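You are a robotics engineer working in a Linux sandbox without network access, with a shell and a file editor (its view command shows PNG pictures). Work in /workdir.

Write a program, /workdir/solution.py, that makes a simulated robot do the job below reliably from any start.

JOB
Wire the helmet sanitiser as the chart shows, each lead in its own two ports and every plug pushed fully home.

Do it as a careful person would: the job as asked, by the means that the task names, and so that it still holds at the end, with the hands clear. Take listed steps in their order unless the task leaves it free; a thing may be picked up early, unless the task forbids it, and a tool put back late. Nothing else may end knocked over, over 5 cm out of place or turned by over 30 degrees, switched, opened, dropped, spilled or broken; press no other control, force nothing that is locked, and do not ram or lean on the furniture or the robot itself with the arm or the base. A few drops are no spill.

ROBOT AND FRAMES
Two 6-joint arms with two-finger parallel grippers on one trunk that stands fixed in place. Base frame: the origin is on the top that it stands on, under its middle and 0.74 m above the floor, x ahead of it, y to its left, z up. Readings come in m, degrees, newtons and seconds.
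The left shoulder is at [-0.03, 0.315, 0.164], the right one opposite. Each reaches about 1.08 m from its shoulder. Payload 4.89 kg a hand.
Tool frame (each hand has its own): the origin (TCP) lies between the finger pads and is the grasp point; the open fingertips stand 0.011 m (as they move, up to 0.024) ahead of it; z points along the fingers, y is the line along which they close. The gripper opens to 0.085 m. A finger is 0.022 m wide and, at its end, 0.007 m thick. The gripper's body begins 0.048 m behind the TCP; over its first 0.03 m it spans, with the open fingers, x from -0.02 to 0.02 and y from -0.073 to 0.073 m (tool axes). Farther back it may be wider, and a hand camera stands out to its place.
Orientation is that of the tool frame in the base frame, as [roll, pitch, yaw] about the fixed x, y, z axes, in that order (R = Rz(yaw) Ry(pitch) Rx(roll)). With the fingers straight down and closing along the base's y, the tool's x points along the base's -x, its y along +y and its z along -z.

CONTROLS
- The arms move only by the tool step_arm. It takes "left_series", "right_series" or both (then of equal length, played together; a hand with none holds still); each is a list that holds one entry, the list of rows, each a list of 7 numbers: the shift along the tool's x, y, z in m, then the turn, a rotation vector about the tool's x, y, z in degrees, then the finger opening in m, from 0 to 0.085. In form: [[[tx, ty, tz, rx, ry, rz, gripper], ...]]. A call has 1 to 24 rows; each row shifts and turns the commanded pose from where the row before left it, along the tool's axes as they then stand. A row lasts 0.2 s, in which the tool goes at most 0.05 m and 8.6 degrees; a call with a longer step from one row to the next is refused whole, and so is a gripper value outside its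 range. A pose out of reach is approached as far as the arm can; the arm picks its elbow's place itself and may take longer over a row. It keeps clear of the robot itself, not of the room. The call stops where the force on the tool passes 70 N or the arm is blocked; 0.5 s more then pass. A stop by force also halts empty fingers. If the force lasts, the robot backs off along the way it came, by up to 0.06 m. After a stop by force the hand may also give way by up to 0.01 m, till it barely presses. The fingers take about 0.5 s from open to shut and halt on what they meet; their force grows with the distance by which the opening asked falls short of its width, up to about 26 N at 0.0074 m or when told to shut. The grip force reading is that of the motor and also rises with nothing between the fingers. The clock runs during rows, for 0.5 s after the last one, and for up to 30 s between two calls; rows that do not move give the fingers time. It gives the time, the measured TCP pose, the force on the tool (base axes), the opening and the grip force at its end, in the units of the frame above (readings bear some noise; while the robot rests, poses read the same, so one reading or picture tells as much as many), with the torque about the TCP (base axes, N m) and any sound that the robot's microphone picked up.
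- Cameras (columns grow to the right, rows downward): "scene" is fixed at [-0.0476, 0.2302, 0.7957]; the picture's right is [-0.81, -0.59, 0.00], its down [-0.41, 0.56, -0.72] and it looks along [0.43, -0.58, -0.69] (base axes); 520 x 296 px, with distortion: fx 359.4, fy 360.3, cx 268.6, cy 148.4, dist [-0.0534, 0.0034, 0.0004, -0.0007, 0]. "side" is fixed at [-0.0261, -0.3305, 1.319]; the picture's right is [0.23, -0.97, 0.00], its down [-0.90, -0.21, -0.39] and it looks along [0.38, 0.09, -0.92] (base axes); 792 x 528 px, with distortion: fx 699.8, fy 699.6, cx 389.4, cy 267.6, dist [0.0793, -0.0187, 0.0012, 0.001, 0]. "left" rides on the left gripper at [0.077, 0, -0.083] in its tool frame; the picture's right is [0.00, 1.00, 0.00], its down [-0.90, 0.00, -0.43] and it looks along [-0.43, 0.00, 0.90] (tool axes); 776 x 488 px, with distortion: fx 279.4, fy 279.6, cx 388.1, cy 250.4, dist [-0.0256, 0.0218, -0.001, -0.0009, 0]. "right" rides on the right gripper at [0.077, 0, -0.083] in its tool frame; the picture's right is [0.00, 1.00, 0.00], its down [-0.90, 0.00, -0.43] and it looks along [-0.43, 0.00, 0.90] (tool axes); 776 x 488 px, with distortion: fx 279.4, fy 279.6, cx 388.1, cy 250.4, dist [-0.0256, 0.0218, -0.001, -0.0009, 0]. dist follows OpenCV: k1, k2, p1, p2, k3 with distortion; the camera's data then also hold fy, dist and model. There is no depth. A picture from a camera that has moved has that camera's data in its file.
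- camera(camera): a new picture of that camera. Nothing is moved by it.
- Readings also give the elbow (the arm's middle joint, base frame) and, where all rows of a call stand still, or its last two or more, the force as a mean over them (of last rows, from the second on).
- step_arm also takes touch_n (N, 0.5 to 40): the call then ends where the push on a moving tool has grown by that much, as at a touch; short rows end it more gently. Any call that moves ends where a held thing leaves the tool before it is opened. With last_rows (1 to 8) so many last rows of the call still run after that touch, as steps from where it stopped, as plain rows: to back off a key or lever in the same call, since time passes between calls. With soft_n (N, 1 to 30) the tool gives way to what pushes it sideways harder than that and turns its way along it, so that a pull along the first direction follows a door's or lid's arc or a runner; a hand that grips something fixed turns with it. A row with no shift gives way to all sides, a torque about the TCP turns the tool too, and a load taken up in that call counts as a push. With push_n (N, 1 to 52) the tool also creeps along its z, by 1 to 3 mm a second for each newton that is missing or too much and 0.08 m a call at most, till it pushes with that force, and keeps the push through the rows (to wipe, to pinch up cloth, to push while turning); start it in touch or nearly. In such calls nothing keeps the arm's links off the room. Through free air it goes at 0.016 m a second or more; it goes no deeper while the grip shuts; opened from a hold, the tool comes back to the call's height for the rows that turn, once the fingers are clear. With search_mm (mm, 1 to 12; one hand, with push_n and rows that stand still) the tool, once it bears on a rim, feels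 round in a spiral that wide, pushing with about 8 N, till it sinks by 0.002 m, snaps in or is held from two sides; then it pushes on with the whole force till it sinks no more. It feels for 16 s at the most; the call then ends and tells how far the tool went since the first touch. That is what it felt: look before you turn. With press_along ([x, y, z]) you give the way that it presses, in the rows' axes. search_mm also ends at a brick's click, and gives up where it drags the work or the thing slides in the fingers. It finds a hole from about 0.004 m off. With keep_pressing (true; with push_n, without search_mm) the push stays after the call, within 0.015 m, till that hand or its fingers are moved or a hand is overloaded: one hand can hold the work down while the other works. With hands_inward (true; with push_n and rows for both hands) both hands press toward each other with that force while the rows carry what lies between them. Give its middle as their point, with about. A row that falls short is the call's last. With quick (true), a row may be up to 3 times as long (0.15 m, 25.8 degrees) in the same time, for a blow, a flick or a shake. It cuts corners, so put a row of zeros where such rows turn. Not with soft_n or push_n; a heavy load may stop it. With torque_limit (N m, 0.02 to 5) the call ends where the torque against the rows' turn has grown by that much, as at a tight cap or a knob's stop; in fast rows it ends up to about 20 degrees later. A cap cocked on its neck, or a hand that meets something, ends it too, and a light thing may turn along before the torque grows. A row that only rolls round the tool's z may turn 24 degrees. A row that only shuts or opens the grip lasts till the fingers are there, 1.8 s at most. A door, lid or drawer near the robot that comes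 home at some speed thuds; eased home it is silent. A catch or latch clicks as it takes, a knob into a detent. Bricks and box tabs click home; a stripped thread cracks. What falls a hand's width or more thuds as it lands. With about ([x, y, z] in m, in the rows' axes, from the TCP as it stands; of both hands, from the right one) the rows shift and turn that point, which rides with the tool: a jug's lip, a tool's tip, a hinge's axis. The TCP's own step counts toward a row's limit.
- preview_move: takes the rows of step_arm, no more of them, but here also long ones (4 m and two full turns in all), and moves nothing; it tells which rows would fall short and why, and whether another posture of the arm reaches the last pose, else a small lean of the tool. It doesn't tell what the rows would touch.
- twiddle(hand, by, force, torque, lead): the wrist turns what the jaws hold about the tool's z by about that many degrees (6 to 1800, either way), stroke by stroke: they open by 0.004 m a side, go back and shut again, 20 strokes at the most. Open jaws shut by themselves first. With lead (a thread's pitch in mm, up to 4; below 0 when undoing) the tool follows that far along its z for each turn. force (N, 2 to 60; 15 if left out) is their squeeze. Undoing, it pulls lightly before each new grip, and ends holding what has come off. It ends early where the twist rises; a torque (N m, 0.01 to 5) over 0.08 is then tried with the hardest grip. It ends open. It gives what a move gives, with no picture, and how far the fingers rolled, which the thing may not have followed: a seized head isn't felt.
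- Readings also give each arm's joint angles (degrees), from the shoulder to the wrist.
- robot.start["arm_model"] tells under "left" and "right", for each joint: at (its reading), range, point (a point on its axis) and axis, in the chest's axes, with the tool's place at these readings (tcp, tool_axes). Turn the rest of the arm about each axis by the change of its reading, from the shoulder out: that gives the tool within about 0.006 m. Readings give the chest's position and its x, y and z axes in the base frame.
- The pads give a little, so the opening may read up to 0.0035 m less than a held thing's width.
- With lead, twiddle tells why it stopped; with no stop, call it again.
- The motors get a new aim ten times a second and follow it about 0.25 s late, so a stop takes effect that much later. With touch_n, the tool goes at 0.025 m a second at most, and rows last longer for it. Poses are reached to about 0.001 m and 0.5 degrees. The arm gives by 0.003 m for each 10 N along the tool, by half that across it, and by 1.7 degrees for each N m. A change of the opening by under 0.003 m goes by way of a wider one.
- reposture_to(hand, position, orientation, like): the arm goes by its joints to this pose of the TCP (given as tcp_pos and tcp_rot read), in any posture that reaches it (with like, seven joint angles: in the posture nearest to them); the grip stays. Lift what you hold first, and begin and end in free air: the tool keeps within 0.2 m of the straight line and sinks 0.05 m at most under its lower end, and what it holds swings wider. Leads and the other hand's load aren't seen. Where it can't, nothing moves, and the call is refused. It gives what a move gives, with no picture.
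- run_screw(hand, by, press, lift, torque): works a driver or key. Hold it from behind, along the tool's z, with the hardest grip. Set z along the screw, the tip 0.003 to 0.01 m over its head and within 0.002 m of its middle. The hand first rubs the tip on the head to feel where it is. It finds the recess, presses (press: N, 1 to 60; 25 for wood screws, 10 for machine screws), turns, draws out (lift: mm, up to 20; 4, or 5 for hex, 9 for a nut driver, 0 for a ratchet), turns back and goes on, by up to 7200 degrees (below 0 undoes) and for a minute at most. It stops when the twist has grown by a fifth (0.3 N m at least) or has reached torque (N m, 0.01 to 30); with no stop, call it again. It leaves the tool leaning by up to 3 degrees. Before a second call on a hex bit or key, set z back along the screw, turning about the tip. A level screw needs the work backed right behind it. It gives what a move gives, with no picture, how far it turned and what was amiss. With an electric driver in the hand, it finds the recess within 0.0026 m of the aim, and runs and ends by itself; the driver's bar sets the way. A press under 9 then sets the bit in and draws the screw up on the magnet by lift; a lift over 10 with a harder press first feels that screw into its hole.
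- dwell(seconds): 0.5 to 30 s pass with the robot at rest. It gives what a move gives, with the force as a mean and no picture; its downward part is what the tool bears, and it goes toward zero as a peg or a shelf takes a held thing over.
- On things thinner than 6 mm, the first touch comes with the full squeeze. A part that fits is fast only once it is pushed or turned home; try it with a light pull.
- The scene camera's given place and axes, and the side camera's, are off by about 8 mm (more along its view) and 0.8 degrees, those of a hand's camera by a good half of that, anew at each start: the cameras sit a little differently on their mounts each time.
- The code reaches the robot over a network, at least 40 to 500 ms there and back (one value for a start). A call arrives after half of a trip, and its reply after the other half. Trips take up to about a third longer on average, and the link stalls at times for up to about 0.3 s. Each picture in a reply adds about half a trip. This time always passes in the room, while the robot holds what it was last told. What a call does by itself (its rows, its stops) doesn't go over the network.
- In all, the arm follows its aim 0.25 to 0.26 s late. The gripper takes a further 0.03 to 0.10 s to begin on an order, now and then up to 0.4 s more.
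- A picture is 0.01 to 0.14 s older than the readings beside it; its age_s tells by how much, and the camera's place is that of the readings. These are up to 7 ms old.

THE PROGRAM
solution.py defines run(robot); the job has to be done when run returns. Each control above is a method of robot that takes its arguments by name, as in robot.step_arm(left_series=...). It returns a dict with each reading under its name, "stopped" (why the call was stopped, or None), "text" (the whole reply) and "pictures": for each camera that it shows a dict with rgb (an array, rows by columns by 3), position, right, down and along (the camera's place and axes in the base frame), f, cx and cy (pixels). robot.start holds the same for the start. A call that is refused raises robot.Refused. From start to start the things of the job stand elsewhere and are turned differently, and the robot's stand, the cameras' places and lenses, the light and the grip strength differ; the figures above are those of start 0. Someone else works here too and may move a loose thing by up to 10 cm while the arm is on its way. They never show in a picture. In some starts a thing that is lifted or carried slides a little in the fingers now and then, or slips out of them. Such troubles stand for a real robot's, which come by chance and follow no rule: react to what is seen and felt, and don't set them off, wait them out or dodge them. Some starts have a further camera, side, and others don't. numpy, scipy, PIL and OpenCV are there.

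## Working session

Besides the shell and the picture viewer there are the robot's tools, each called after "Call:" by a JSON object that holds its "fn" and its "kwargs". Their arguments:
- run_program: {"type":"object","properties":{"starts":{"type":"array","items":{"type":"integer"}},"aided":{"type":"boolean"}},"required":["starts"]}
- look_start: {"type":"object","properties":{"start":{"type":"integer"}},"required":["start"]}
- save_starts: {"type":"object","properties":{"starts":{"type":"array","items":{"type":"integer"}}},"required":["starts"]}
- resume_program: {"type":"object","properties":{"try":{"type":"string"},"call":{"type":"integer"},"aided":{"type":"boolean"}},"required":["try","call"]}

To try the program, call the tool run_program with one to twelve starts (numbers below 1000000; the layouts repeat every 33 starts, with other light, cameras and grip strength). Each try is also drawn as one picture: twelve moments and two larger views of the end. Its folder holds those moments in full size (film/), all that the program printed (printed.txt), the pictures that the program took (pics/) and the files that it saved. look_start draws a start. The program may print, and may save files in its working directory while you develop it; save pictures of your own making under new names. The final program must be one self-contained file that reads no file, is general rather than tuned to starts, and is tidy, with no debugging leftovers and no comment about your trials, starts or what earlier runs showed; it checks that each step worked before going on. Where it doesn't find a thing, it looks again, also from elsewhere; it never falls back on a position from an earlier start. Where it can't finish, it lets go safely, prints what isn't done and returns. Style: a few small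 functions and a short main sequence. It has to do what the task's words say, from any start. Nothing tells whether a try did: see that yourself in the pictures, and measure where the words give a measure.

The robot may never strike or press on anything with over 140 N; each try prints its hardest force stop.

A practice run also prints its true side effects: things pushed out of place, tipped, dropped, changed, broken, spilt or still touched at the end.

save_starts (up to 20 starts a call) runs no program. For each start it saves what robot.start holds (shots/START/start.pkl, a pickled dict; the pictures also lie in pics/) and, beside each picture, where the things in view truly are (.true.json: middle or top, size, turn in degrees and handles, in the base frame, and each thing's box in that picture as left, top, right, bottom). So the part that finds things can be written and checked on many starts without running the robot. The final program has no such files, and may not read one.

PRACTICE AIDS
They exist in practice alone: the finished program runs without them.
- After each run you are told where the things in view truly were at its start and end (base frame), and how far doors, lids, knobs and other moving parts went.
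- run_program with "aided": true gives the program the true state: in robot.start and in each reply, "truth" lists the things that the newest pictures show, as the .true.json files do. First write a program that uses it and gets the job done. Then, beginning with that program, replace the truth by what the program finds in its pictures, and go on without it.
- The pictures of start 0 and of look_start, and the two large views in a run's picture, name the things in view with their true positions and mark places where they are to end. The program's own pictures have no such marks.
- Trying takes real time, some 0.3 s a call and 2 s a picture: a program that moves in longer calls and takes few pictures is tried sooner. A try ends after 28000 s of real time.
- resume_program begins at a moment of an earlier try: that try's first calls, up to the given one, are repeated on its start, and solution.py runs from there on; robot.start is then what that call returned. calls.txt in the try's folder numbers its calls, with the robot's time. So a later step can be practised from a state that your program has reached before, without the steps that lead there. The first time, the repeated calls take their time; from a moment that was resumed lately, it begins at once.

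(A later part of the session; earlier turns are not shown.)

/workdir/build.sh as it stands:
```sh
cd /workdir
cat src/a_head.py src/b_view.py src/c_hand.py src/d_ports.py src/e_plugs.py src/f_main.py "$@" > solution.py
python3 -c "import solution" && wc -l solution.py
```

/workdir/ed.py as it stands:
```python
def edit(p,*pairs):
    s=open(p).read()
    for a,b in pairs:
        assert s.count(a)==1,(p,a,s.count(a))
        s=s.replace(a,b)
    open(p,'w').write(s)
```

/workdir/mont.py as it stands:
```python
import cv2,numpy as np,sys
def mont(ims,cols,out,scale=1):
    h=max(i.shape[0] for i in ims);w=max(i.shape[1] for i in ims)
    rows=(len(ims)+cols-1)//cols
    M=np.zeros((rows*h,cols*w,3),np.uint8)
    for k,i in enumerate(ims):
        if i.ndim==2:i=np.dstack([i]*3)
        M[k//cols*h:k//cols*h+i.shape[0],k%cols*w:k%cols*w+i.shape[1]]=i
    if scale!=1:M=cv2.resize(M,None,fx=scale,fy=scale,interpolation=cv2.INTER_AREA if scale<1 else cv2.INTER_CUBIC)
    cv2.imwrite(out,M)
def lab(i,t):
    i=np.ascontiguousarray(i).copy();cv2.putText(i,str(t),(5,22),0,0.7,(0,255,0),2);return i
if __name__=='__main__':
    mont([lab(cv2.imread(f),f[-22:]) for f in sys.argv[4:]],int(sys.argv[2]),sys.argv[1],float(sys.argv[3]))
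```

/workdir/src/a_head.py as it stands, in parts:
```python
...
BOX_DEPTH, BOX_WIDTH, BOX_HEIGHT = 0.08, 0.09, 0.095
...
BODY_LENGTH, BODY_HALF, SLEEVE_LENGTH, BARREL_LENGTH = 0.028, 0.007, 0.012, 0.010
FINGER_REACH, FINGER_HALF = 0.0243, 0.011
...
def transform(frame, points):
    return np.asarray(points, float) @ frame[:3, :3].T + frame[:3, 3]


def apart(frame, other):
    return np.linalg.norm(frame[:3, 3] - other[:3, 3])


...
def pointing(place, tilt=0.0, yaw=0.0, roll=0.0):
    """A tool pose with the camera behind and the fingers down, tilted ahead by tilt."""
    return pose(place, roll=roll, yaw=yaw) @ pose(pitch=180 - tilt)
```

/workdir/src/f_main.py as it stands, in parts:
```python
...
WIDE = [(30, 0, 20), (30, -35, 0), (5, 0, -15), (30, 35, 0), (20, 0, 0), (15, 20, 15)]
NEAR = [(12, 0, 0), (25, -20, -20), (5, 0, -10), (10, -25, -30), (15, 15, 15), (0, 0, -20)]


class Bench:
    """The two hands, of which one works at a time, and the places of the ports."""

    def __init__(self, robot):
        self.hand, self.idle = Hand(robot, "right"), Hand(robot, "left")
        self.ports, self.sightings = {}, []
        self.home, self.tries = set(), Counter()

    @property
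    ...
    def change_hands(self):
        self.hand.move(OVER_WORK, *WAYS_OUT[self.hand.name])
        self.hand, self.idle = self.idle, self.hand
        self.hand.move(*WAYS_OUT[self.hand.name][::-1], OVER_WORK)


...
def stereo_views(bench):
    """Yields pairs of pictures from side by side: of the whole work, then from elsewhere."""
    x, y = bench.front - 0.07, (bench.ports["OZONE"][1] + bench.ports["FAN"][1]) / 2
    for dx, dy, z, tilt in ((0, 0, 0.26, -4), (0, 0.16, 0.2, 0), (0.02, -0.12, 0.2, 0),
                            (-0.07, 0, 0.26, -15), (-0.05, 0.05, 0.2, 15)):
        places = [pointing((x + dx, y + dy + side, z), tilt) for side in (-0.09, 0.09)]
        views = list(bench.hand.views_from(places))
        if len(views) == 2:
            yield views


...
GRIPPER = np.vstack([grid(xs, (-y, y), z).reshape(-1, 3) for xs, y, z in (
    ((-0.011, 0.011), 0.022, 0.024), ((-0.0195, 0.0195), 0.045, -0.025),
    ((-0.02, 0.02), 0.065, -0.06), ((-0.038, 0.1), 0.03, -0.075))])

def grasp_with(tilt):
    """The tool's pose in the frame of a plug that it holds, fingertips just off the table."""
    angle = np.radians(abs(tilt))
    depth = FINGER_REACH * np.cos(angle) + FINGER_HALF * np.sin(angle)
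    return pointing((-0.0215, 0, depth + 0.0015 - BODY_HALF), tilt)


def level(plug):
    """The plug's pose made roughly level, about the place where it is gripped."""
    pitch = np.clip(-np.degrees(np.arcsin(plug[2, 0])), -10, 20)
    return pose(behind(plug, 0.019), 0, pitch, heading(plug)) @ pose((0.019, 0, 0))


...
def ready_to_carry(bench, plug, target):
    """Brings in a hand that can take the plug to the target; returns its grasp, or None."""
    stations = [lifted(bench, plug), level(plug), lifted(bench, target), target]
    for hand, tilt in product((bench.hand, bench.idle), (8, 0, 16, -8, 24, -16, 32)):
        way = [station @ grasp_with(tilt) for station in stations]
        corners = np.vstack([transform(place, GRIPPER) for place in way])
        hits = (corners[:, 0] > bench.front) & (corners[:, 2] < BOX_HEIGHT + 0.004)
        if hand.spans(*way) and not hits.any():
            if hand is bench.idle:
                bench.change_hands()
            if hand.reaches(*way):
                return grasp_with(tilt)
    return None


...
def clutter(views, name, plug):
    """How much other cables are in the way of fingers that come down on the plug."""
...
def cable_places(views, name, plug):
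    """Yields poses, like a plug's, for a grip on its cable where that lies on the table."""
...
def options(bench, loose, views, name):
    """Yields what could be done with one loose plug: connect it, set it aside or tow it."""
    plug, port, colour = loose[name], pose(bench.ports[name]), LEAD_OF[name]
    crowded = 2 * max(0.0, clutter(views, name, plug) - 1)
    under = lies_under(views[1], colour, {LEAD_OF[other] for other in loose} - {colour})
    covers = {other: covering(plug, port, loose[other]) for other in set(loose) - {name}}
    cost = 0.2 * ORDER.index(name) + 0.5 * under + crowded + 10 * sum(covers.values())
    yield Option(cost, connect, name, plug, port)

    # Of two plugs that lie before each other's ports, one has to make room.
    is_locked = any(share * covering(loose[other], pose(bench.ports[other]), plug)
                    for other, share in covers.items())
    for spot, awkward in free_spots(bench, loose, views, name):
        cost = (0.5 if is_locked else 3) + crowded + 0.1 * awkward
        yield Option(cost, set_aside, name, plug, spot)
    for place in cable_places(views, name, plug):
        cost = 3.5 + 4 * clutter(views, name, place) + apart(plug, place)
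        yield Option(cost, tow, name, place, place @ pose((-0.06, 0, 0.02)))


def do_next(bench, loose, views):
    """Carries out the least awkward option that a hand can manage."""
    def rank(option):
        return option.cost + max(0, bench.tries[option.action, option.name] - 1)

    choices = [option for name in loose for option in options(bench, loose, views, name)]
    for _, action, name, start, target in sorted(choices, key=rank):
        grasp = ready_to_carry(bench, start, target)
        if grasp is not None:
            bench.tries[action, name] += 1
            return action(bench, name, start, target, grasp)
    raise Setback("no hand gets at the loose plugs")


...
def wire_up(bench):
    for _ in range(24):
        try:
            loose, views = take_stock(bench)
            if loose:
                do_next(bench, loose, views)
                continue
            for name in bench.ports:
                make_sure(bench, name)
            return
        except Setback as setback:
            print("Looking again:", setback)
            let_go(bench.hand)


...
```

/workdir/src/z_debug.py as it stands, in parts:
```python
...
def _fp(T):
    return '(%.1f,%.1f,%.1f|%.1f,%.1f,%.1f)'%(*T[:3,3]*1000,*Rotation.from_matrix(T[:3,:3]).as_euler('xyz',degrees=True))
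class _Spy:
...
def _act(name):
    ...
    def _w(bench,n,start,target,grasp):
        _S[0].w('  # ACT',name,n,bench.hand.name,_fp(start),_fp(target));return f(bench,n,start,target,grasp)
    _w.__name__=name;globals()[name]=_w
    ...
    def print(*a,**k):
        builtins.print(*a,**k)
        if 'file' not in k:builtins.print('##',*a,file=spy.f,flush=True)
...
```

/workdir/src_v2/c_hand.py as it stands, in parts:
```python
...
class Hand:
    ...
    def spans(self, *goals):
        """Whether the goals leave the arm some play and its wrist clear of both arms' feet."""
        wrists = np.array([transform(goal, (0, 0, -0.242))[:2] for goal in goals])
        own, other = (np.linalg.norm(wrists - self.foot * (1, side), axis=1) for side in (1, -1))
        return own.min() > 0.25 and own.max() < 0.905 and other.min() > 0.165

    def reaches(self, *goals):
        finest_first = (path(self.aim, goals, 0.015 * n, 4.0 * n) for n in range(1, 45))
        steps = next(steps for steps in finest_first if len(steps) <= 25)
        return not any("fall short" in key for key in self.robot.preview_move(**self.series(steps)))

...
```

```bash
cd /workdir && python3 rep.py 016; grep MEM runs/016*/trace.txt; grep -E "ACT|options|^##" runs/016_start162/trace.txt | head -60; cat top.py; python3 top.py 4 016_start162:0-10
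```

```text
start132 [2 U F' a1' 3' O' 1'] grip 31 gap -1.6..0.1 err L4 R9 P0/4 none [] extra 0 touch 1 slide 1.1 presses 6
start133 [2 F aO aU 1 3 U O] grip 39 gap -0.6..0.5 err L7 R5 P0/5 none [] extra 0 touch 1 slide 0.5 presses 6
start134 [2 U aO F 1 3 O] grip 31 gap -1.3..0.5 err L6 R4 P0/8 none [] extra 0 touch 1 slide 0.7 presses 6
start135 [2 U F' a1' 3' O' 1'] grip 32 gap -1.3..0.4 err L3 R5 P0/4 none [] extra 0 touch 3 slide 0.7 presses 6
start136 [2 U F a1 3 O O 1] grip 25 gap -1.0..0.3 err L8 R10 P0/7 none [] extra 0 touch 3 slide 0.8 presses 6
start142 [2 U a1 F' 3 O 1] grip 37 gap -2.0..1.9 err L6 R5 P0/8 none [] extra 0 touch 1 slide 0.8 presses 8
start143 [F 2 a1 U 3 O 1] grip 34 gap -1.4..0.4 err L5 R5 P0/6 none [] extra 0 touch 1 slide 0.4 presses 6
start145 [2 U F' 1' 3' O'] grip 39 gap -1.3..0.0 err L4 R7 P0/4 none [] extra 0 touch 0 slide 0.9 presses 6
start146 [2 U a1 F 3 O 1] grip 34 gap -1.2..0.3 err L6 R7 P0/6 none [] extra 0 touch 1 slide 0.8 presses 6
start162 [2 U F aO 1 O T3 T3 T3 T3] grip 32 gap -1.2..0.3 err L16 R5 P0/8 none [78, 78, 80, 80, 82, 82, 84, 84, 86, 86] extra 0 touch 4 slide 0.8 presses 5
runs/016_start132/trace.txt:244 MEM 314 CPU 26
runs/016_start133/trace.txt:261 MEM 310 CPU 28
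runs/016_start134/trace.txt:240 MEM 308 CPU 24
runs/016_start135/trace.txt:247 MEM 313 CPU 26
runs/016_start136/trace.txt:256 MEM 313 CPU 27
runs/016_start142/trace.txt:272 MEM 313 CPU 26
runs/016_start143/trace.txt:240 MEM 305 CPU 24
runs/016_start145/trace.txt:225 MEM 313 CPU 23
runs/016_start146/trace.txt:242 MEM 297 CPU 25
runs/016_start162/trace.txt:359 MEM 308 CPU 62
62   # options 1 connect 14.58 (390,10) set_aside 0.58 (361,83) tow 3.57 (164,132) clutter 0.00
62   # options FAN connect 0.40 (390,-365) set_aside 3.03 (361,-341) tow 3.53 (257,-346) clutter 0.00
62   # options 2 connect 0.00 (390,-45) set_aside 3.04 (361,-37) tow 3.54 (220,-21) clutter 0.00
62   # options UV LAMP connect 0.20 (389,-225) set_aside 3.03 (361,-213) tow 3.53 (254,-219) clutter 0.00
62   # options 3 connect 1.30 (389,-100) set_aside 3.10 (361,-277) tow 3.53 (304,-299) clutter 0.00
62   # options OZONE connect 11.45 (389,135) set_aside 0.55 (361,91) tow 3.53 (250,37) clutter 0.00
63   # ACT connect 2 left (320.6,-12.3,7.0|0.0,0.0,4.6) (389.7,-45.0,40.0|0.0,0.0,0.0)
86   # options 1 connect 8.37 (390,10) set_aside 0.58 (361,83) tow 3.59 (142,122) clutter 0.00
86   # options FAN connect 0.40 (390,-365) set_aside 3.03 (361,-341) tow 3.54 (248,-352) clutter 0.00
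86   # options UV LAMP connect 0.20 (389,-225) set_aside 3.03 (361,-213) tow 3.53 (255,-228) clutter 0.00
86   # options 3 connect 0.80 (389,-100) set_aside 3.10 (361,-277) tow 3.53 (304,-299) clutter 0.00
86   # options OZONE connect 10.70 (389,135) set_aside 0.55 (361,91) tow 3.53 (251,29) clutter 0.00
87   # ACT connect UV LAMP left (344.2,-210.1,7.0|0.0,0.0,11.5) (389.4,-225.3,40.2|0.0,0.0,0.0)
110   # options 1 connect 8.34 (390,10) set_aside 0.58 (361,83) tow 3.57 (162,125) clutter 0.00
110   # options FAN connect 0.40 (390,-365) set_aside 3.03 (361,-341) tow 3.53 (258,-351) clutter 0.00
110   # options 3 connect 0.80 (389,-100) set_aside 3.09 (361,-157) tow 3.53 (304,-298) clutter 0.00
110   # options OZONE connect 10.83 (389,135) set_aside 0.55 (361,91) tow 3.53 (250,37) clutter 0.00
111   # ACT connect FAN left (345.7,-329.3,7.0|0.0,0.0,5.2) (390.1,-365.3,39.8|0.0,0.0,0.0)
134   # options 1 connect 8.41 (390,10) set_aside 0.58 (361,83) tow 3.56 (173,107) clutter 0.00
134   # options 3 connect 0.80 (389,-100) set_aside 3.09 (361,-157) tow 3.53 (303,-298) clutter 0.00
134   # options OZONE connect 10.62 (389,135) set_aside 0.55 (361,91) tow 3.53 (251,29) clutter 0.00
135   # ACT set_aside OZONE left (340.3,45.5,7.0|0.0,0.0,10.1) (361.1,90.7,7.0|0.0,0.0,0.0)
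151   # options 1 connect 0.60 (390,10) set_aside 3.17 (361,43) tow 3.55 (182,118) clutter 0.00
151   # options OZONE connect 11.63 (389,135) set_aside 3.03 (361,91) tow 3.54 (263,96) clutter 0.00
151   # options 3 connect 0.80 (389,-100) set_aside 3.09 (361,-157) tow 3.53 (305,-255) clutter 0.00
152   # ACT connect 1 left (292.4,129.0,7.0|0.0,0.0,9.1) (390.0,10.1,40.2|0.0,0.0,0.0)
174   # options OZONE connect 1.00 (389,135) set_aside 3.03 (361,91) tow 3.55 (252,89) clutter 0.00
174   # options 3 connect 0.80 (389,-100) set_aside 3.09 (361,-157) tow 3.53 (304,-254) clutter 0.00
175   # ACT connect OZONE left (362.7,89.9,7.0|0.0,0.0,0.4) (389.1,134.6,40.3|0.0,0.0,0.0)
198   # options 3 connect 0.80 (389,-100) set_aside 3.08 (361,-157) tow 10.13 (277,-181) clutter 0.00
199   # ACT tow 3 left (319.7,-223.6,7.0|0.0,0.0,-45.3) (277.4,-181.0,27.0|0.0,0.0,-45.3)
212   # options 3 connect 0.80 (389,-100) set_aside 3.07 (361,-157) clutter 0.01
## Looking again: no hand gets at the loose plugs
220   # options 3 connect 0.80 (389,-100) set_aside 3.07 (361,-157) clutter 0.01
## Looking again: no hand gets at the loose plugs
228   # options 3 connect 0.80 (389,-100) set_aside 3.07 (361,-157) clutter 0.00
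## Looking again: no hand gets at the loose plugs
236   # options 3 connect 0.80 (389,-100) set_aside 3.07 (361,-157) clutter 0.00
## Looking again: no hand gets at the loose plugs
244   # options 3 connect 0.80 (389,-100) set_aside 3.07 (361,-157) clutter 0.00
## Looking again: no hand gets at the loose plugs
252   # options 3 connect 0.80 (389,-100) set_aside 3.07 (361,-157) clutter 0.00
## Looking again: no hand gets at the loose plugs
260   # options 3 connect 0.80 (389,-100) set_aside 3.08 (361,-157) tow 11.59 (303,-211) clutter 0.01
261   # ACT tow 3 left (353.3,-243.3,7.0|0.0,0.0,-32.4) (302.6,-211.1,27.0|0.0,0.0,-32.4)
## Looking again: the fingers did not close on the yellow cable
273   # options 3 connect 0.80 (389,-100) set_aside 3.07 (361,-157) clutter 0.00
## Looking again: no hand gets at the loose plugs
281   # options 3 connect 0.80 (389,-100) set_aside 3.08 (361,-157) tow 12.00 (302,-211) clutter 0.01
282   # ACT tow 3 left (352.6,-243.0,7.0|0.0,0.0,-32.2) (301.8,-211.0,27.0|0.0,0.0,-32.2)
## Looking again: the fingers did not close on the yellow cable
294   # options 3 connect 0.80 (389,-100) set_aside 3.07 (361,-157) clutter 0.01
## Looking again: no hand gets at the loose plugs
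302   # options 3 connect 0.80 (389,-100) set_aside 3.07 (361,-157) clutter 0.00
## Looking again: no hand gets at the loose plugs
310   # options 3 connect 0.80 (389,-100) set_aside 3.08 (361,-157) tow 9.87 (265,-166) clutter 0.00
311   # ACT tow 3 left (304.7,-210.6,7.0|0.0,0.0,-48.3) (264.7,-165.8,27.0|0.0,0.0,-48.3)
324   # options 3 connect 0.80 (389,-100) set_aside 3.06 (361,-157) clutter 0.23
## Looking again: no hand gets at the loose plugs
332   # options 3 connect 0.80 (389,-100) set_aside 3.06 (361,-157) clutter 0.22
from lib import *
# top.py cols RUN ... : each stock-taking as a top view (z=0.01), x up
ims=[]
for r in sys.argv[2:]:
    r,_,sel=r.partition(':');R=Run(r);tr=open(R.d+'/trace.txt').read()
    acts=[(int(n),{'connect':'','set_aside':'a','tow':'T'}[a]+m[0]) for n,a,m in re.findall(r'(\d+) +# ACT (\w+) (\S+)',tr)]
    for k,s in enumerate(R.states):
        if sel and k not in eval('np.r_['+sel.replace('-',':')+']'):continue
        if s['i']+1>=len(R.log):continue
        v=R.view(s['i']+1);o=s['ports']['OZONE'];c=0.0017
        g=grid(o[0]-np.arange(-0.03,0.3,c),o[1]-np.arange(-0.08,0.58,c),0.015)
        im=np.uint8(np.clip(np.dstack([v.sample(np.ascontiguousarray(v.rgb[...,j]),g) for j in(2,1,0)])*170/np.median(v.sample(v.rgb.mean(axis=2),g)),0,255))
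        nxt=R.states[k+1]['n'] if k+1<len(R.states) else 1e9
        ims.append(lab(im,'%s.%d %s'%(r[9:],k,' '.join(a for n,a in acts if s['n']<n<=nxt))))
mont(ims,int(sys.argv[1]),'v/a.png',1.0)
```

View /workdir/v/a.png

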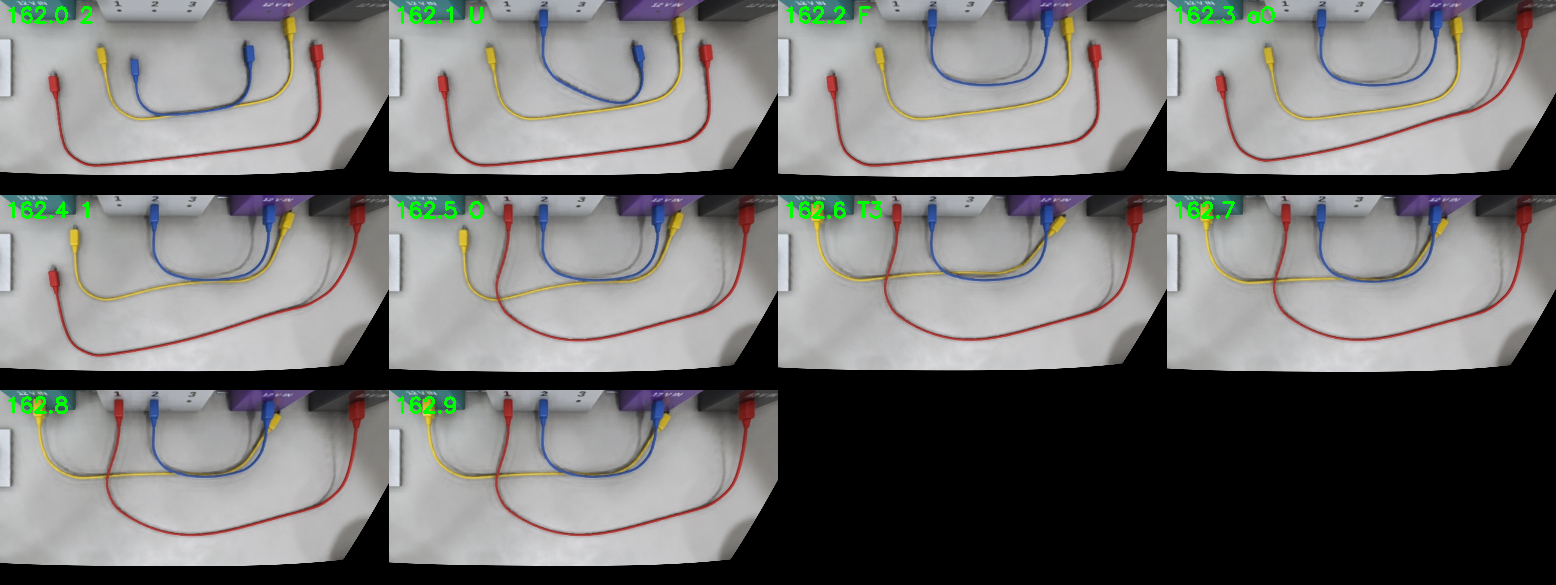

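```bash
cd /workdir && sed -n '/^17[0-9] /p;/^19[5-9] /p;/^20[0-9] /p;/^21[0-2] /p' runs/016_start162/trace.txt | cut -c1-230; grep -E "ACT" runs/015_start30/trace.txt; cat lib.py
```

```text
170 move<views_from<stereo_views l 8  205.8 [ 318.6 -207.1  257.8] [179.9, -4.1, -179.9] f [-0.3, -1.0, 0.1] o 0.0281 0.1  
171 views_from<stereo_views<search PIC 45 r(375,10,40;0,-1) r(375,-365,40;0,0) y(347,91,7;1,0) y(379,-278,7;-18,0) b(375,-45,40;0,0) b(375,-225,40;0,-1)
172 reaches<views_from<stereo_views l every row is in reach
173 move<views_from<stereo_views l 6  208.0 [317.8 -23.7 259.4] [-179.9, -4.1, -179.9] f [-0.7, -0.3, 0.3] o 0.0281 0.1  
174 views_from<stereo_views<search PIC 46 r(375,10,40;0,-1) r(375,-365,40;0,0) y(347,91,7;1,0) y(379,-278,7;-18,0) b(375,-45,40;0,0) b(375,-225,40;0,-1)
174   # fit_plug plug_around2 red (390.4,-363.5,41.6|-0.0,-4.7,2.4)  err 0.074
174   # fit_plug plug_around2 red (390.3,9.9,41.0|0.0,1.5,0.3)  err 0.030
174   # fit_plug plug_around2 blue (389.0,-225.4,40.4|0.0,1.2,-1.3)  err 0.023
174   # fit_plug plug_around2 blue (389.8,-45.1,41.1|0.0,1.0,-0.2)  err 0.027
174   # fit_plug plug_around2 yellow (362.7,89.9,9.8|0.0,-1.4,0.4)  err 0.025
174   # fit_plug plug_around2 yellow (390.9,-280.9,10.8|-0.0,-6.3,-17.0)  err 0.049
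174   # options OZONE connect 1.00 (389,135) set_aside 3.03 (361,91) tow 3.55 (252,89) clutter 0.00
174   # options 3 connect 0.80 (389,-100) set_aside 3.09 (361,-157) tow 3.53 (304,-254) clutter 0.00
175 reaches<ready_to_carry<do_next l every row is in reach
175   # ACT connect OZONE left (362.7,89.9,7.0|0.0,0.0,0.4) (389.1,134.6,40.3|0.0,0.0,0.0)
176 move<take_hold<carry l 8  212.3 [338.7  88.2  84.2] [-179.9, 7.8, -179.4] f [0.4, 0.7, 0.1] o 0.0281 0.0  
177 refit<take_hold<carry PIC 47 r(375,10,40;0,-1) r(375,-365,40;0,0) y(347,91,7;1,0) y(379,-278,7;-18,0) b(375,-45,40;0,0) b(375,-225,40;0,-1)
177   # fit_plug refit1 yellow (361.8,90.8,7.0|0.0,0.0,0.2) d(-0.9,0.9,0.0|0.0,0.0,-0.1) err 0.023
178 move<feel<take_hold l 13 {'touch_n': 5} 215.8 [339.4  90.2  26.3] [-179.9, 7.8, -179.9] f [-0.1, -0.9, -0.1] o 0.0281 0.1  
179 set_grip<take_hold<carry l 2  217.1 [339.4  90.2  26.3] [-179.9, 7.8, -179.9] f [0.5, -0.5, 0.1] o 0.014 31.7  
195 views_from<stereo_views<search PIC 51 r(375,10,40;0,-1) r(375,-365,40;0,0) y(375,135,40;0,0) y(373,-264,7;-37,0) b(375,-45,40;0,0) b(375,-225,40;0,-1)
196 reaches<views_from<stereo_views l every row is in reach
197 move<views_from<stereo_views l 6  237.4 [319.1 -26.3 259.4] [179.9, -3.9, -179.9] f [0.6, -0.1, 0.3] o 0.0281 0.1  
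198 views_from<stereo_views<search PIC 52 r(375,10,40;0,-1) r(375,-365,40;0,0) y(375,135,40;0,0) y(373,-264,7;-37,0) b(375,-45,40;0,0) b(375,-225,40;0,-1)
198   # fit_plug plug_around2 red (390.5,-364.3,40.1|0.0,-3.7,1.7)  err 0.061
198   # fit_plug plug_around2 red (390.6,10.3,40.3|-0.0,1.8,0.6)  err 0.026
198   # fit_plug plug_around2 blue (389.1,-224.9,40.7|0.0,-0.5,-0.3)  err 0.025
198   # fit_plug plug_around2 blue (390.1,-44.8,40.4|0.0,1.1,-0.1)  err 0.023
198   # fit_plug plug_around2 yellow (391.2,134.2,42.3|0.0,-0.3,-0.2)  err 0.021
198   # fit_plug plug_around2 yellow (383.2,-272.0,9.2|-0.0,3.1,-37.3)  err 0.031
198   # options 3 connect 0.80 (389,-100) set_aside 3.08 (361,-157) tow 10.13 (277,-181) clutter 0.00
199 reaches<ready_to_carry<do_next l every row is in reach
199   # ACT tow 3 left (319.7,-223.6,7.0|0.0,0.0,-45.3) (277.4,-181.0,27.0|0.0,0.0,-45.3)
200 move<tow<do_next l 9  241.8 [ 305.6 -208.6   77.7] [-179.9, 7.9, 134.7] f [-0.3, 0.0, 0.4] o 0.0281 0.1  
201 move<feel<tow l 12 {'touch_n': 5} 244.9 [ 305.3 -209.7   26.2] [-179.9, 8.0, 134.7] f [0.3, 0.2, -0.3] o 0.0281 0.0  
202 set_grip<tow<do_next l 2  246.1 [ 305.  -209.6   26.2] [-179.9, 7.9, 134.7] f [-1.9, -0.8, 0.3] o 0.0027 31.8  
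203 move<feel<tow l 14 {'touch_n': 5} 247.6 [ 299.9 -202.8   30.7] [-179.9, 8.0, 134.8] f [1.4, -1.3, 0.3] o 0.0027 31.7 stopped in row 4 (left hand): the force on the tool changed by as much as was asked; the commanded pose now l
204 move<feel<tow l 2  248.6 [ 299.9 -202.8   30.7] [-179.9, 8.0, 134.8] f [2.1, -0.6, 0.6] o 0.0027 32.2  
205 set_grip<release<tow l 2  249.9 [ 299.3 -202.8   30.5] [-179.9, 8.0, 134.8] f [-0.1, 0.8, 0.1] o 0.0279 0.1  
206 move<release<tow l 4  251.3 [ 297.1 -202.7   87.2] [-179.9, 8.0, 134.8] f [0.3, -0.4, 0.4] o 0.0279 0.1  
207 reaches<views_from<stereo_views l every row is in reach
208 move<views_from<stereo_views l 7  253.6 [ 320.6 -205.4  257.6] [179.9, -3.9, 180.0] f [0.0, 0.6, -0.2] o 0.0279 0.0  
209 views_from<stereo_views<search PIC 53 r(375,10,40;0,-1) r(375,-365,40;0,0) y(375,135,40;0,0) y(369,-253,7;-32,0) b(375,-45,40;0,0) b(374,-224,40;-3,0)
210 reaches<views_from<stereo_views l every row is in reach
211 move<views_from<stereo_views l 6  255.8 [316.8 -25.4 259.1] [179.9, -3.9, 180.0] f [0.1, 0.6, -0.1] o 0.0279 0.1  
212 views_from<stereo_views<search PIC 54 r(375,10,40;0,-1) r(375,-365,40;0,0) y(375,135,40;0,0) y(369,-253,7;-32,0) b(375,-45,40;0,0) b(374,-224,40;-3,0)
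212   # fit_plug plug_around2 red (390.6,-364.3,40.5|0.0,-4.8,2.8)  err 0.070
212   # fit_plug plug_around2 red (390.7,10.3,39.7|-0.0,1.3,0.4)  err 0.024
212   # fit_plug plug_around2 blue (388.1,-225.0,40.2|-0.0,-0.9,-3.9)  err 0.020
212   # fit_plug plug_around2 blue (390.2,-44.9,39.9|0.0,0.8,-0.3)  err 0.021
212   # fit_plug plug_around2 yellow (391.8,135.0,40.9|0.0,-0.0,0.3)  err 0.021
212   # fit_plug plug_around2 yellow (354.2,-242.7,13.8|0.0,-16.2,142.9)  err 0.140
212   # options 3 connect 0.80 (389,-100) set_aside 3.07 (361,-157) clutter 0.01
63   # ACT connect 2 left (318.6,-12.4,7.0|0.0,0.0,5.4) (389.7,-44.9,39.4|0.0,0.0,0.0)
87   # ACT connect UV LAMP left (344.1,-209.6,7.0|0.0,0.0,10.1) (389.5,-225.0,40.0|0.0,0.0,0.0)
110   # ACT connect FAN left (347.3,-329.1,7.0|0.0,0.0,5.3) (389.9,-364.7,40.0|0.0,0.0,0.0)
134   # ACT set_aside OZONE left (338.2,46.5,7.0|0.0,0.0,11.1) (361.0,91.3,7.0|0.0,0.0,0.0)
152   # ACT connect 1 left (288.1,128.3,7.0|0.0,0.0,11.8) (389.4,10.8,39.4|0.0,0.0,0.0)
175   # ACT connect OZONE left (358.6,92.4,7.0|0.0,0.0,1.9) (389.0,135.1,40.1|0.0,0.0,0.0)
198   # ACT connect OZONE left (386.7,134.1,46.1|0.0,0.8,0.8) (389.0,135.1,40.1|0.0,0.0,0.0)
219   # ACT connect OZONE left (352.6,136.0,7.0|0.0,0.0,5.2) (389.0,135.1,40.1|0.0,0.0,0.0)
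243   # ACT connect OZONE left (387.6,135.1,44.4|-0.0,0.9,1.1) (389.0,135.1,40.1|0.0,0.0,0.0)
264   # ACT set_aside OZONE left (348.5,135.6,7.0|0.0,0.0,4.9) (361.0,131.3,7.0|0.0,0.0,0.0)
281   # ACT tow OZONE left (251.9,112.1,7.0|0.0,0.0,64.8) (226.4,57.8,27.0|0.0,0.0,64.8)
294   # ACT connect 3 left (383.2,-270.2,7.0|0.0,0.0,-10.0) (389.7,-100.6,39.5|0.0,0.0,0.0)
318   # ACT connect OZONE left (326.4,104.3,7.0|0.0,0.0,-12.3) (389.0,135.1,40.1|0.0,0.0,0.0)
import pickle,glob,re,time,json,sys,os
exec(''.join(open(f'/workdir/src/{f}.py').read() for f in ('a_head','b_view','c_hand','d_ports','e_plugs','f_main')))
from mont import mont,lab
np.set_printoptions(precision=1,suppress=True,linewidth=200)
def fp(T):
    return '(%.1f,%.1f,%.1f|%.1f,%.1f,%.1f)'%(*T[:3,3]*1000,*Rotation.from_matrix(T[:3,:3]).as_euler('xyz',degrees=True))
class Run:
    def __init__(s,d):
        s.d=d=d if d.startswith('runs') else 'runs/'+d
        D=pickle.load(open(d+'/log.pkl','rb'));s.log=D['log'];s.fits=D['fits'];s.states=D.get('states')
        s.files=[f for f in sorted(glob.glob(d+'/pics/*.png'),key=lambda f:int(os.path.basename(f).split('_')[0])) if '/000_' not in f]
    def bgr(s,i):return cv2.imread(s.files[i])
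    def view(s,i,mount=None):
        l=s.log[i];return View(dict(l['pic'],rgb=s.bgr(i)[...,::-1]),l['given'],l['mount'] if mount is None else mount)
    def draw(s,i,plugs,sc=4,half=60):
        v=s.view(i);c=v.project(transform(plugs[0],(-0.018,0,0))).astype(int);im=np.pad(s.bgr(i),((half,half),(half,half),(0,0)))
        c=np.clip(c,0,[775,487])
        im=cv2.resize(im[c[1]:c[1]+2*half,c[0]:c[0]+2*half],None,fx=sc,fy=sc,interpolation=cv2.INTER_CUBIC)
        for p,col in zip(plugs,[(0,255,0),(255,255,255),(255,0,255)]):
            for h in outlines(v,p):cv2.polylines(im,[np.int32((h-c+half+0.5)*sc)],True,col,1)
        return lab(im,i)
```

```bash
cd /workdir && cp -r src src_v3 && cat > e20.py <<'EOF'
from ed import edit
edit('src/f_main.py',
('''def grasp_with(tilt):
    """The tool's pose in the frame of a plug that it holds, fingertips just off the table."""
    angle = np.radians(abs(tilt))
    depth = FINGER_REACH * np.cos(angle) + FINGER_HALF * np.sin(angle)
    return pointing((-0.0215, 0, depth + 0.0015 - BODY_HALF), tilt)
''','''def grasp_with(tilt, back=0.0215):
    """The tool's pose in the frame of a plug that it holds, fingertips just off the table."""
    angle = np.radians(abs(tilt))
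    depth = FINGER_REACH * np.cos(angle) + FINGER_HALF * np.sin(angle)
    return pointing((-back, 0, depth + 0.0015 - BODY_HALF), tilt)


# The best grasp first; the last ones get at a plug that lies close to the boxes.
GRASPS = ([grasp_with(tilt) for tilt in (8, 0, 16, -8, -16)]
          + [grasp_with(tilt, 0.023 + 0.00037 * tilt) for tilt in (8, 16, 24, 32)])


def clears_boxes(bench, *places):
    corners = np.vstack([transform(place, GRIPPER) for place in places])
    return np.all((corners[:, 0] < bench.front) | (corners[:, 2] > BOX_HEIGHT + 0.004))
'''),
('''    for hand, tilt in product((bench.hand, bench.idle), (8, 0, 16, -8, 24, -16, 32)):
        way = [station @ grasp_with(tilt) for station in stations]
        corners = np.vstack([transform(place, GRIPPER) for place in way])
        hits = (corners[:, 0] > bench.front) & (corners[:, 2] < BOX_HEIGHT + 0.004)
        if hand.spans(*way) and not hits.any():
            if hand is bench.idle:
                bench.change_hands()
            if hand.reaches(*way):
                return grasp_with(tilt)
''','''    for hand, grasp in product((bench.hand, bench.idle), GRASPS):
        way = [station @ grasp for station in stations]
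        if hand.spans(*way) and clears_boxes(bench, *way):
            if hand is bench.idle:
                bench.change_hands()
            if hand.reaches(*way):
                return grasp
'''),
('''    for place in cable_places(views, name, plug):
        cost = 3.5 + 4 * clutter(views, name, place) + apart(plug, place)
''','''
    is_cornered = not any(clears_boxes(bench, level(plug) @ grasp) for grasp in GRASPS)
    for place in cable_places(views, name, plug):
        cost = (-0.5 if is_cornered else 3.5) + 4 * clutter(views, name, place) + apart(plug, place)
'''),
('''        self.home, self.tries = set(), Counter()
''','''        self.home, self.tries, self.setbacks = set(), Counter(), 0
'''),
('''    for dx, dy, z, tilt in ((0, 0, 0.26, -4), (0, 0.16, 0.2, 0), (0.02, -0.12, 0.2, 0),
                            (-0.07, 0, 0.26, -15), (-0.05, 0.05, 0.2, 15)):
''','''    for dx, dy, z, tilt in np.roll(LOOKOUTS, -(bench.setbacks // 2), axis=0):
'''),
('''NEAR = [(12, 0, 0), (25, -20, -20), (5, 0, -10), (10, -25, -30), (15, 15, 15), (0, 0, -20)]
''','''NEAR = [(12, 0, 0), (25, -20, -20), (5, 0, -10), (10, -25, -30), (15, 15, 15), (0, 0, -20)]
# Place, from the middle of the work, and tilt of the looks for the plugs.
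LOOKOUTS = [(0, 0, 0.26, -4), (0, 0.16, 0.2, 0), (0.02, -0.12, 0.2, 0), (-0.07, 0, 0.26, -15),
            (-0.05, 0.05, 0.2, 15)]
'''),
('''                do_next(bench, loose, views)
                continue
''','''                do_next(bench, loose, views)
                bench.setbacks = 0
                continue
'''),
('''            print("Looking again:", setback)
''','''            print("Looking again:", setback)
            bench.setbacks += 1
'''))
edit('src/z_debug.py',("_fp(start),_fp(target));return f(","_fp(start),_fp(target),'G%d'%[g is grasp for g in GRASPS].index(True));return f("))
EOF
python3 e20.py
cat > src/y_exp.py <<'EOF'

# experiment: use the rear grasps in turn
_G=list(GRASPS);_dn=do_next;_k=[0]
def do_next(*a):
    k=_k[0]%4;_k[0]+=1
    GRASPS[:]=[_G[9-k]]+_G
    return _dn(*a)
EOF
sh build.sh src/y_exp.py src/z_debug.py
```

```text
975 solution.py
```

Call:
{"fn": "run_program", "kwargs": {"starts": [162,137], "aided": true}}

```text
start 162: the program crashed; ended at 66 s after 62 calls; force stops 0; side effects: none; picture: runs/017_start162/film.png
truly, at the start (base frame, m): red lead middle [0.18, -0.118, 0.003]; red plug middle [0.276, 0.126, 0.007], turned 97.0 degrees; red plug middle [0.332, -0.33, 0.007], turned 97.0 degrees; yellow lead middle [0.255, -0.135, 0.003]; yellow plug middle [0.325, 0.043, 0.007], turned 101.0 degrees; yellow plug middle [0.379, -0.282, 0.007], turned 97.0 degrees; blue lead middle [0.247, -0.12, 0.005]; blue plug middle [0.305, -0.014, 0.007], turned 95.0 degrees; blue plug middle [0.33, -0.212, 0.007], turned 95.0 degrees; wiring chart middle [0.591, -0.132, 0.303], turned -91.0 degrees; polisher leaflet middle [0.591, 0.35, 0.303], turned -90.0 degrees; worn pad middle [0.305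, 0.252, 0.021], turned -90.0 degrees; pad board middle [0.305, 0.252, 0.004], turned -90.0 degrees
truly, at the end (base frame, m): red lead middle [0.18, -0.118, 0.003]; red plug middle [0.276, 0.126, 0.007], turned 97.0 degrees; red plug middle [0.332, -0.33, 0.007], turned 97.0 degrees; yellow lead middle [0.255, -0.135, 0.003]; yellow plug middle [0.325, 0.043, 0.007], turned 101.0 degrees; yellow plug middle [0.379, -0.282, 0.007], turned 97.0 degrees; blue lead middle [0.247, -0.12, 0.005]; blue plug middle [0.305, -0.014, 0.007], turned 95.0 degrees; blue plug middle [0.33, -0.212, 0.007], turned 95.0 degrees; wiring chart middle [0.591, -0.132, 0.303], turned -91.0 degrees; worn pad middle [0.305, 0.252, 0.021], turned -90.0 degrees; pad board middle [0.305, 0.252, 0.004], turned -90.0 degrees
Traceback (most recent call last):
  File "solution.py", line 974, in run
    try:_run(spy)
        ~~~~^^^^^
  File "solution.py", line 879, in run
    wire_up(bench)
    ~~~~~~~^^^^^^^
  File "solution.py", line 863, in wire_up
    do_next(bench, loose, views)
    ~~~~~~~^^^^^^^^^^^^^^^^^^^^^
  File "solution.py", line 892, in do_next
    GRASPS[:]=[_G[9-k]]+_G
               ~~^^^^^
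IndexError: list index out of range

start 137: the program crashed; ended at 65 s after 62 calls; force stops 0; side effects: none; picture: runs/017_start137/film.png
truly, at the start (base frame, m): red lead middle [0.237, -0.111, 0.003]; red plug middle [0.411, 0.083, 0.007], turned 81.0 degrees; red plug middle [0.323, -0.369, 0.007], turned 75.0 degrees; yellow lead middle [0.255, -0.128, 0.003]; yellow plug middle [0.352, 0.041, 0.007], turned 92.0 degrees; yellow plug middle [0.354, -0.29, 0.007], turned 91.0 degrees; blue lead middle [0.308, -0.121, 0.003]; blue plug middle [0.389, -0.029, 0.007], turned 84.0 degrees; blue plug middle [0.368, -0.228, 0.007], turned 84.0 degrees; wiring chart middle [0.647, -0.147, 0.303], turned -90.0 degrees; polisher leaflet middle [0.641, 0.35, 0.303], turned -90.0 degrees; worn pad middle [0.355, 0.252, 0.021], turned -90.0 degrees
truly, at the end (base frame, m): red lead middle [0.237, -0.111, 0.003]; red plug middle [0.411, 0.083, 0.007], turned 81.0 degrees; red plug middle [0.323, -0.369, 0.007], turned 75.0 degrees; yellow lead middle [0.255, -0.128, 0.003]; yellow plug middle [0.352, 0.041, 0.007], turned 92.0 degrees; yellow plug middle [0.354, -0.29, 0.007], turned 91.0 degrees; blue lead middle [0.308, -0.121, 0.003]; blue plug middle [0.389, -0.029, 0.007], turned 84.0 degrees; blue plug middle [0.368, -0.228, 0.007], turned 84.0 degrees; wiring chart middle [0.647, -0.147, 0.303], turned -90.0 degrees; worn pad middle [0.355, 0.252, 0.021], turned -90.0 degrees; pad board middle [0.355, 0.252, 0.004], turned -90.0 degrees
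Traceback (most recent call last):
  File "solution.py", line 974, in run
    try:_run(spy)
        ~~~~^^^^^
  File "solution.py", line 879, in run
    wire_up(bench)
    ~~~~~~~^^^^^^^
  File "solution.py", line 863, in wire_up
    do_next(bench, loose, views)
    ~~~~~~~^^^^^^^^^^^^^^^^^^^^^
  File "solution.py", line 892, in do_next
    GRASPS[:]=[_G[9-k]]+_G
               ~~^^^^^
IndexError: list index out of range
```

```bash
cd /workdir && sed -i 's/_G\[9-k\]/_G[-1-k]/' src/y_exp.py && cat src/y_exp.py && sh build.sh src/y_exp.py src/z_debug.py && grep -n "GRASPS" solution.py
```

```text
# experiment: use the rear grasps in turn
_G=list(GRASPS);_dn=do_next;_k=[0]
def do_next(*a):
    k=_k[0]%4;_k[0]+=1
    GRASPS[:]=[_G[-1-k]]+_G
    return _dn(*a)
975 solution.py
612:GRASPS = ([grasp_with(tilt) for tilt in (8, 0, 16, -8, -16)]
636:    for hand, grasp in product((bench.hand, bench.idle), GRASPS):
836:    is_cornered = not any(clears_boxes(bench, level(plug) @ grasp) for grasp in GRASPS)
889:_G=list(GRASPS);_dn=do_next;_k=[0]
892:    GRASPS[:]=[_G[-1-k]]+_G
957:        _S[0].w('  # ACT',name,n,bench.hand.name,_fp(start),_fp(target),'G%d'%[g is grasp for g in GRASPS].index(True));return f(bench,n,start,target,grasp)
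```

Call:
{"fn": "run_program", "kwargs": {"starts": [162,137], "aided": true}}

```text
start 162: the program ran to its end; ended at 296 s after 250 calls; force stops 0; side effects: none; picture: runs/018_start162/film.png
truly, at the start (base frame, m): red lead middle [0.18, -0.118, 0.003]; red plug middle [0.276, 0.126, 0.007], turned 97.0 degrees; red plug middle [0.332, -0.33, 0.007], turned 97.0 degrees; yellow lead middle [0.255, -0.135, 0.003]; yellow plug middle [0.325, 0.043, 0.007], turned 101.0 degrees; yellow plug middle [0.379, -0.282, 0.007], turned 97.0 degrees; blue lead middle [0.247, -0.12, 0.005]; blue plug middle [0.305, -0.014, 0.007], turned 95.0 degrees; blue plug middle [0.33, -0.212, 0.007], turned 95.0 degrees; wiring chart middle [0.591, -0.132, 0.303], turned -91.0 degrees; polisher leaflet middle [0.591, 0.35, 0.303], turned -90.0 degrees; worn pad middle [0.305, 0.252, 0.021], turned -90.0 degrees; pad board middle [0.305, 0.252, 0.004], turned -90.0 degrees
truly, at the end (base frame, m): red lead middle [0.233, -0.163, 0.013]; red plug middle [0.375, 0.01, 0.04], turned 90.0 degrees; red plug middle [0.375, -0.365, 0.04], turned 90.0 degrees; yellow lead middle [0.257, 0.014, 0.018]; yellow plug middle [0.375, 0.135, 0.04], turned 90.0 degrees; yellow plug middle [0.375, -0.1, 0.04], turned 89.0 degrees; blue lead middle [0.3, -0.134, 0.027]; blue plug middle [0.375, -0.045, 0.04], turned 90.0 degrees; blue plug middle [0.375, -0.225, 0.039], turned 90.0 degrees; wiring chart middle [0.591, -0.132, 0.303], turned -91.0 degrees

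start 137: the program ran to its end; ended at 253 s after 221 calls; force stops 0; side effects: none; picture: runs/018_start137/film.png
truly, at the start (base frame, m): red lead middle [0.237, -0.111, 0.003]; red plug middle [0.411, 0.083, 0.007], turned 81.0 degrees; red plug middle [0.323, -0.369, 0.007], turned 75.0 degrees; yellow lead middle [0.255, -0.128, 0.003]; yellow plug middle [0.352, 0.041, 0.007], turned 92.0 degrees; yellow plug middle [0.354, -0.29, 0.007], turned 91.0 degrees; blue lead middle [0.308, -0.121, 0.003]; blue plug middle [0.389, -0.029, 0.007], turned 84.0 degrees; blue plug middle [0.368, -0.228, 0.007], turned 84.0 degrees; wiring chart middle [0.647, -0.147, 0.303], turned -90.0 degrees; polisher leaflet middle [0.641, 0.35, 0.303], turned -90.0 degrees; worn pad middle [0.355, 0.252, 0.021], turned -90.0 degrees
truly, at the end (base frame, m): red lead middle [0.287, -0.156, 0.012]; red plug middle [0.425, 0.01, 0.04], turned 90.0 degrees; red plug middle [0.425, -0.365, 0.04], turned 90.0 degrees; yellow lead middle [0.312, 0.006, 0.018]; yellow plug middle [0.425, 0.135, 0.04], turned 90.0 degrees; yellow plug middle [0.425, -0.1, 0.04], turned 91.0 degrees; blue lead middle [0.35, -0.135, 0.026]; blue plug middle [0.425, -0.045, 0.04], turned 90.0 degrees; blue plug middle [0.425, -0.225, 0.04], turned 90.0 degrees; wiring chart middle [0.647, -0.147, 0.303], turned -90.0 degrees
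```

```bash
cd /workdir && python3 rep.py 018; for s in 162 137; do grep -E "ACT|push_n" runs/018_start$s/trace.txt | sed -E "s/\{'push_n.*about': \[[^]]*\]\}//" | cut -c1-260; done
```

```text
start137 [2 U F 3 O 1] grip 38 gap -1.1..0.5 err L5 R9 P0/5 none [] extra 0 touch 0 slide 1.4 presses 6
start162 [2 U F aO 1 3 O] grip 32 gap -1.2..1.4 err L7 R9 P0/9 none [] extra 0 touch 0 slide 1.7 presses 7
63   # ACT connect 2 left (319.8,-12.8,7.0|0.0,0.0,5.0) (389.7,-44.9,40.1|0.0,0.0,0.0) G0
75 press<connect<do_next l 10  87.4 [356.2 -44.6  62.5] [179.8, 31.3, 179.0] f [0.0, 0.2, -0.6] o 0.0139 31.6 stopped in row 10 (left hand): it sank and bears again, or is held from two sides; the commanded pose is now t {'the left tool went since the first to
87   # ACT connect UV LAMP left (345.6,-210.8,7.0|0.0,0.0,10.9) (389.6,-225.0,40.1|0.0,0.0,0.0) G0
99 press<connect<do_next l 10  116.9 [ 356.7 -224.8   61.5] [179.7, 23.3, 179.8] f [-1.0, -0.4, -0.4] o 0.0143 32.3 stopped in row 10 (left hand): it sank and bears again, or is held from two sides; the commanded pose is now t {'the left tool went since the fi
111   # ACT connect FAN left (347.6,-329.4,7.0|0.0,0.0,5.3) (389.6,-364.9,40.4|0.0,0.0,0.0) G0
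122 press<connect<do_next l 10  145.6 [ 361.7 -364.8   61.9] [179.9, 15.1, 179.3] f [-1.3, -0.1, -0.4] o 0.0137 31.6 stopped in row 10 (left hand): it sank and bears again, or is held from two sides; the commanded pose is now t {'the left tool went since the f
134   # ACT set_aside OZONE left (339.8,46.3,7.0|0.0,0.0,10.7) (361.6,91.1,7.0|0.0,0.0,0.0) G0
151   # ACT connect 1 left (289.3,127.0,7.0|0.0,0.0,10.7) (389.6,10.0,40.1|0.0,0.0,0.0) G0
163 press<connect<do_next l 10  200.0 [353.9  10.3  60.3] [-179.9, 31.5, 179.8] f [-0.9, 0.2, 0.3] o 0.014 31.8 stopped in row 10 (left hand): it sank and bears again, or is held from two sides; the commanded pose is now t {'the left tool went since the first 
175   # ACT connect 3 left (393.2,-281.7,7.0|0.0,0.0,-16.8) (389.7,-99.9,40.2|0.0,0.0,0.0) G0
186 press<connect<do_next l 10  230.4 [357.4 -99.3  61.6] [-179.9, 23.4, 179.2] f [-0.9, 0.1, 1.0] o 0.0139 32.0 stopped in row 10 (left hand): it sank and bears again, or is held from two sides; the commanded pose is now t {'the left tool went since the first
198   # ACT connect OZONE left (360.8,91.4,7.0|0.0,0.0,-23.7) (389.8,134.9,40.2|0.0,0.0,0.0) G0
209 press<connect<do_next l 10  257.5 [361.  135.2  61.2] [179.9, 15.0, 179.4] f [-0.5, 0.5, 0.3] o 0.014 31.9 stopped in row 10 (left hand): it sank and bears again, or is held from two sides; the commanded pose is now t {'the left tool went since the first t
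241 press<make_sure<wire_up l 10 {'push_n': 18} 286.9 [ 360.1 -224.9   61.6] [-180.0, 15.0, 179.8] f [-18.2, -2.0, 2.3] o 0.014 31.8  
63   # ACT connect 2 left (404.2,-30.5,7.0|0.0,0.0,-5.6) (439.6,-45.0,40.1|0.0,0.0,0.0) G0
74 press<connect<do_next l 10  84.9 [406.2 -45.   61.3] [-180.0, 31.0, -179.7] f [-0.6, 0.0, 0.5] o 0.0138 38.2 stopped in row 10 (left hand): it sank and bears again, or is held from two sides; the commanded pose is now t {'the left tool went since the first 
86   # ACT connect UV LAMP left (382.7,-229.3,7.0|0.0,0.0,-0.9) (439.8,-224.8,39.9|0.0,0.0,0.0) G0
98 press<connect<do_next l 10  113.9 [ 408.2 -224.8   61.2] [-179.9, 23.4, 179.7] f [-1.7, -0.4, -0.5] o 0.0141 37.4 stopped in row 10 (left hand): it sank and bears again, or is held from two sides; the commanded pose is now t {'the left tool went since the f
110   # ACT connect FAN left (336.6,-373.0,7.0|0.0,0.0,-16.8) (439.9,-365.0,39.9|0.0,0.0,0.0) G0
121 press<connect<do_next l 10  142.6 [ 410.4 -364.6   61.1] [179.6, 15.4, 179.9] f [-0.5, -1.0, -0.6] o 0.014 37.9 stopped in row 10 (left hand): it sank and bears again, or is held from two sides; the commanded pose is now t {'the left tool went since the fi
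133   # ACT connect 3 left (368.5,-290.7,7.0|0.0,0.0,-0.0) (439.5,-99.8,40.0|0.0,0.0,0.0) G0
145 press<connect<do_next l 10  173.4 [ 414.9 -100.1   59. ] [-179.9, 7.7, -179.1] f [0.4, 0.5, -0.1] o 0.0139 38.0 stopped in row 10 (left hand): it sank and bears again, or is held from two sides; the commanded pose is now t {'the left tool went since the fi
157   # ACT connect OZONE left (368.9,41.5,7.0|0.0,0.0,3.2) (439.7,134.8,40.1|0.0,0.0,0.0) G0
168 press<connect<do_next l 10  201.0 [405.2 135.4  61.6] [179.6, 31.5, 179.4] f [-1.2, -0.4, -0.6] o 0.0143 37.8 stopped in row 10 (left hand): it sank and bears again, or is held from two sides; the commanded pose is now t {'the left tool went since the firs
180   # ACT connect 1 left (426.4,80.3,7.0|0.0,0.0,-6.0) (439.8,9.9,40.1|0.0,0.0,0.0) G0
191 press<connect<do_next l 10  229.2 [409.1  10.1  60.4] [179.9, 23.0, -179.5] f [-0.2, -0.9, -0.1] o 0.0137 37.6 stopped in row 10 (left hand): it sank and bears again, or is held from two sides; the commanded pose is now t {'the left tool went since the fir
```

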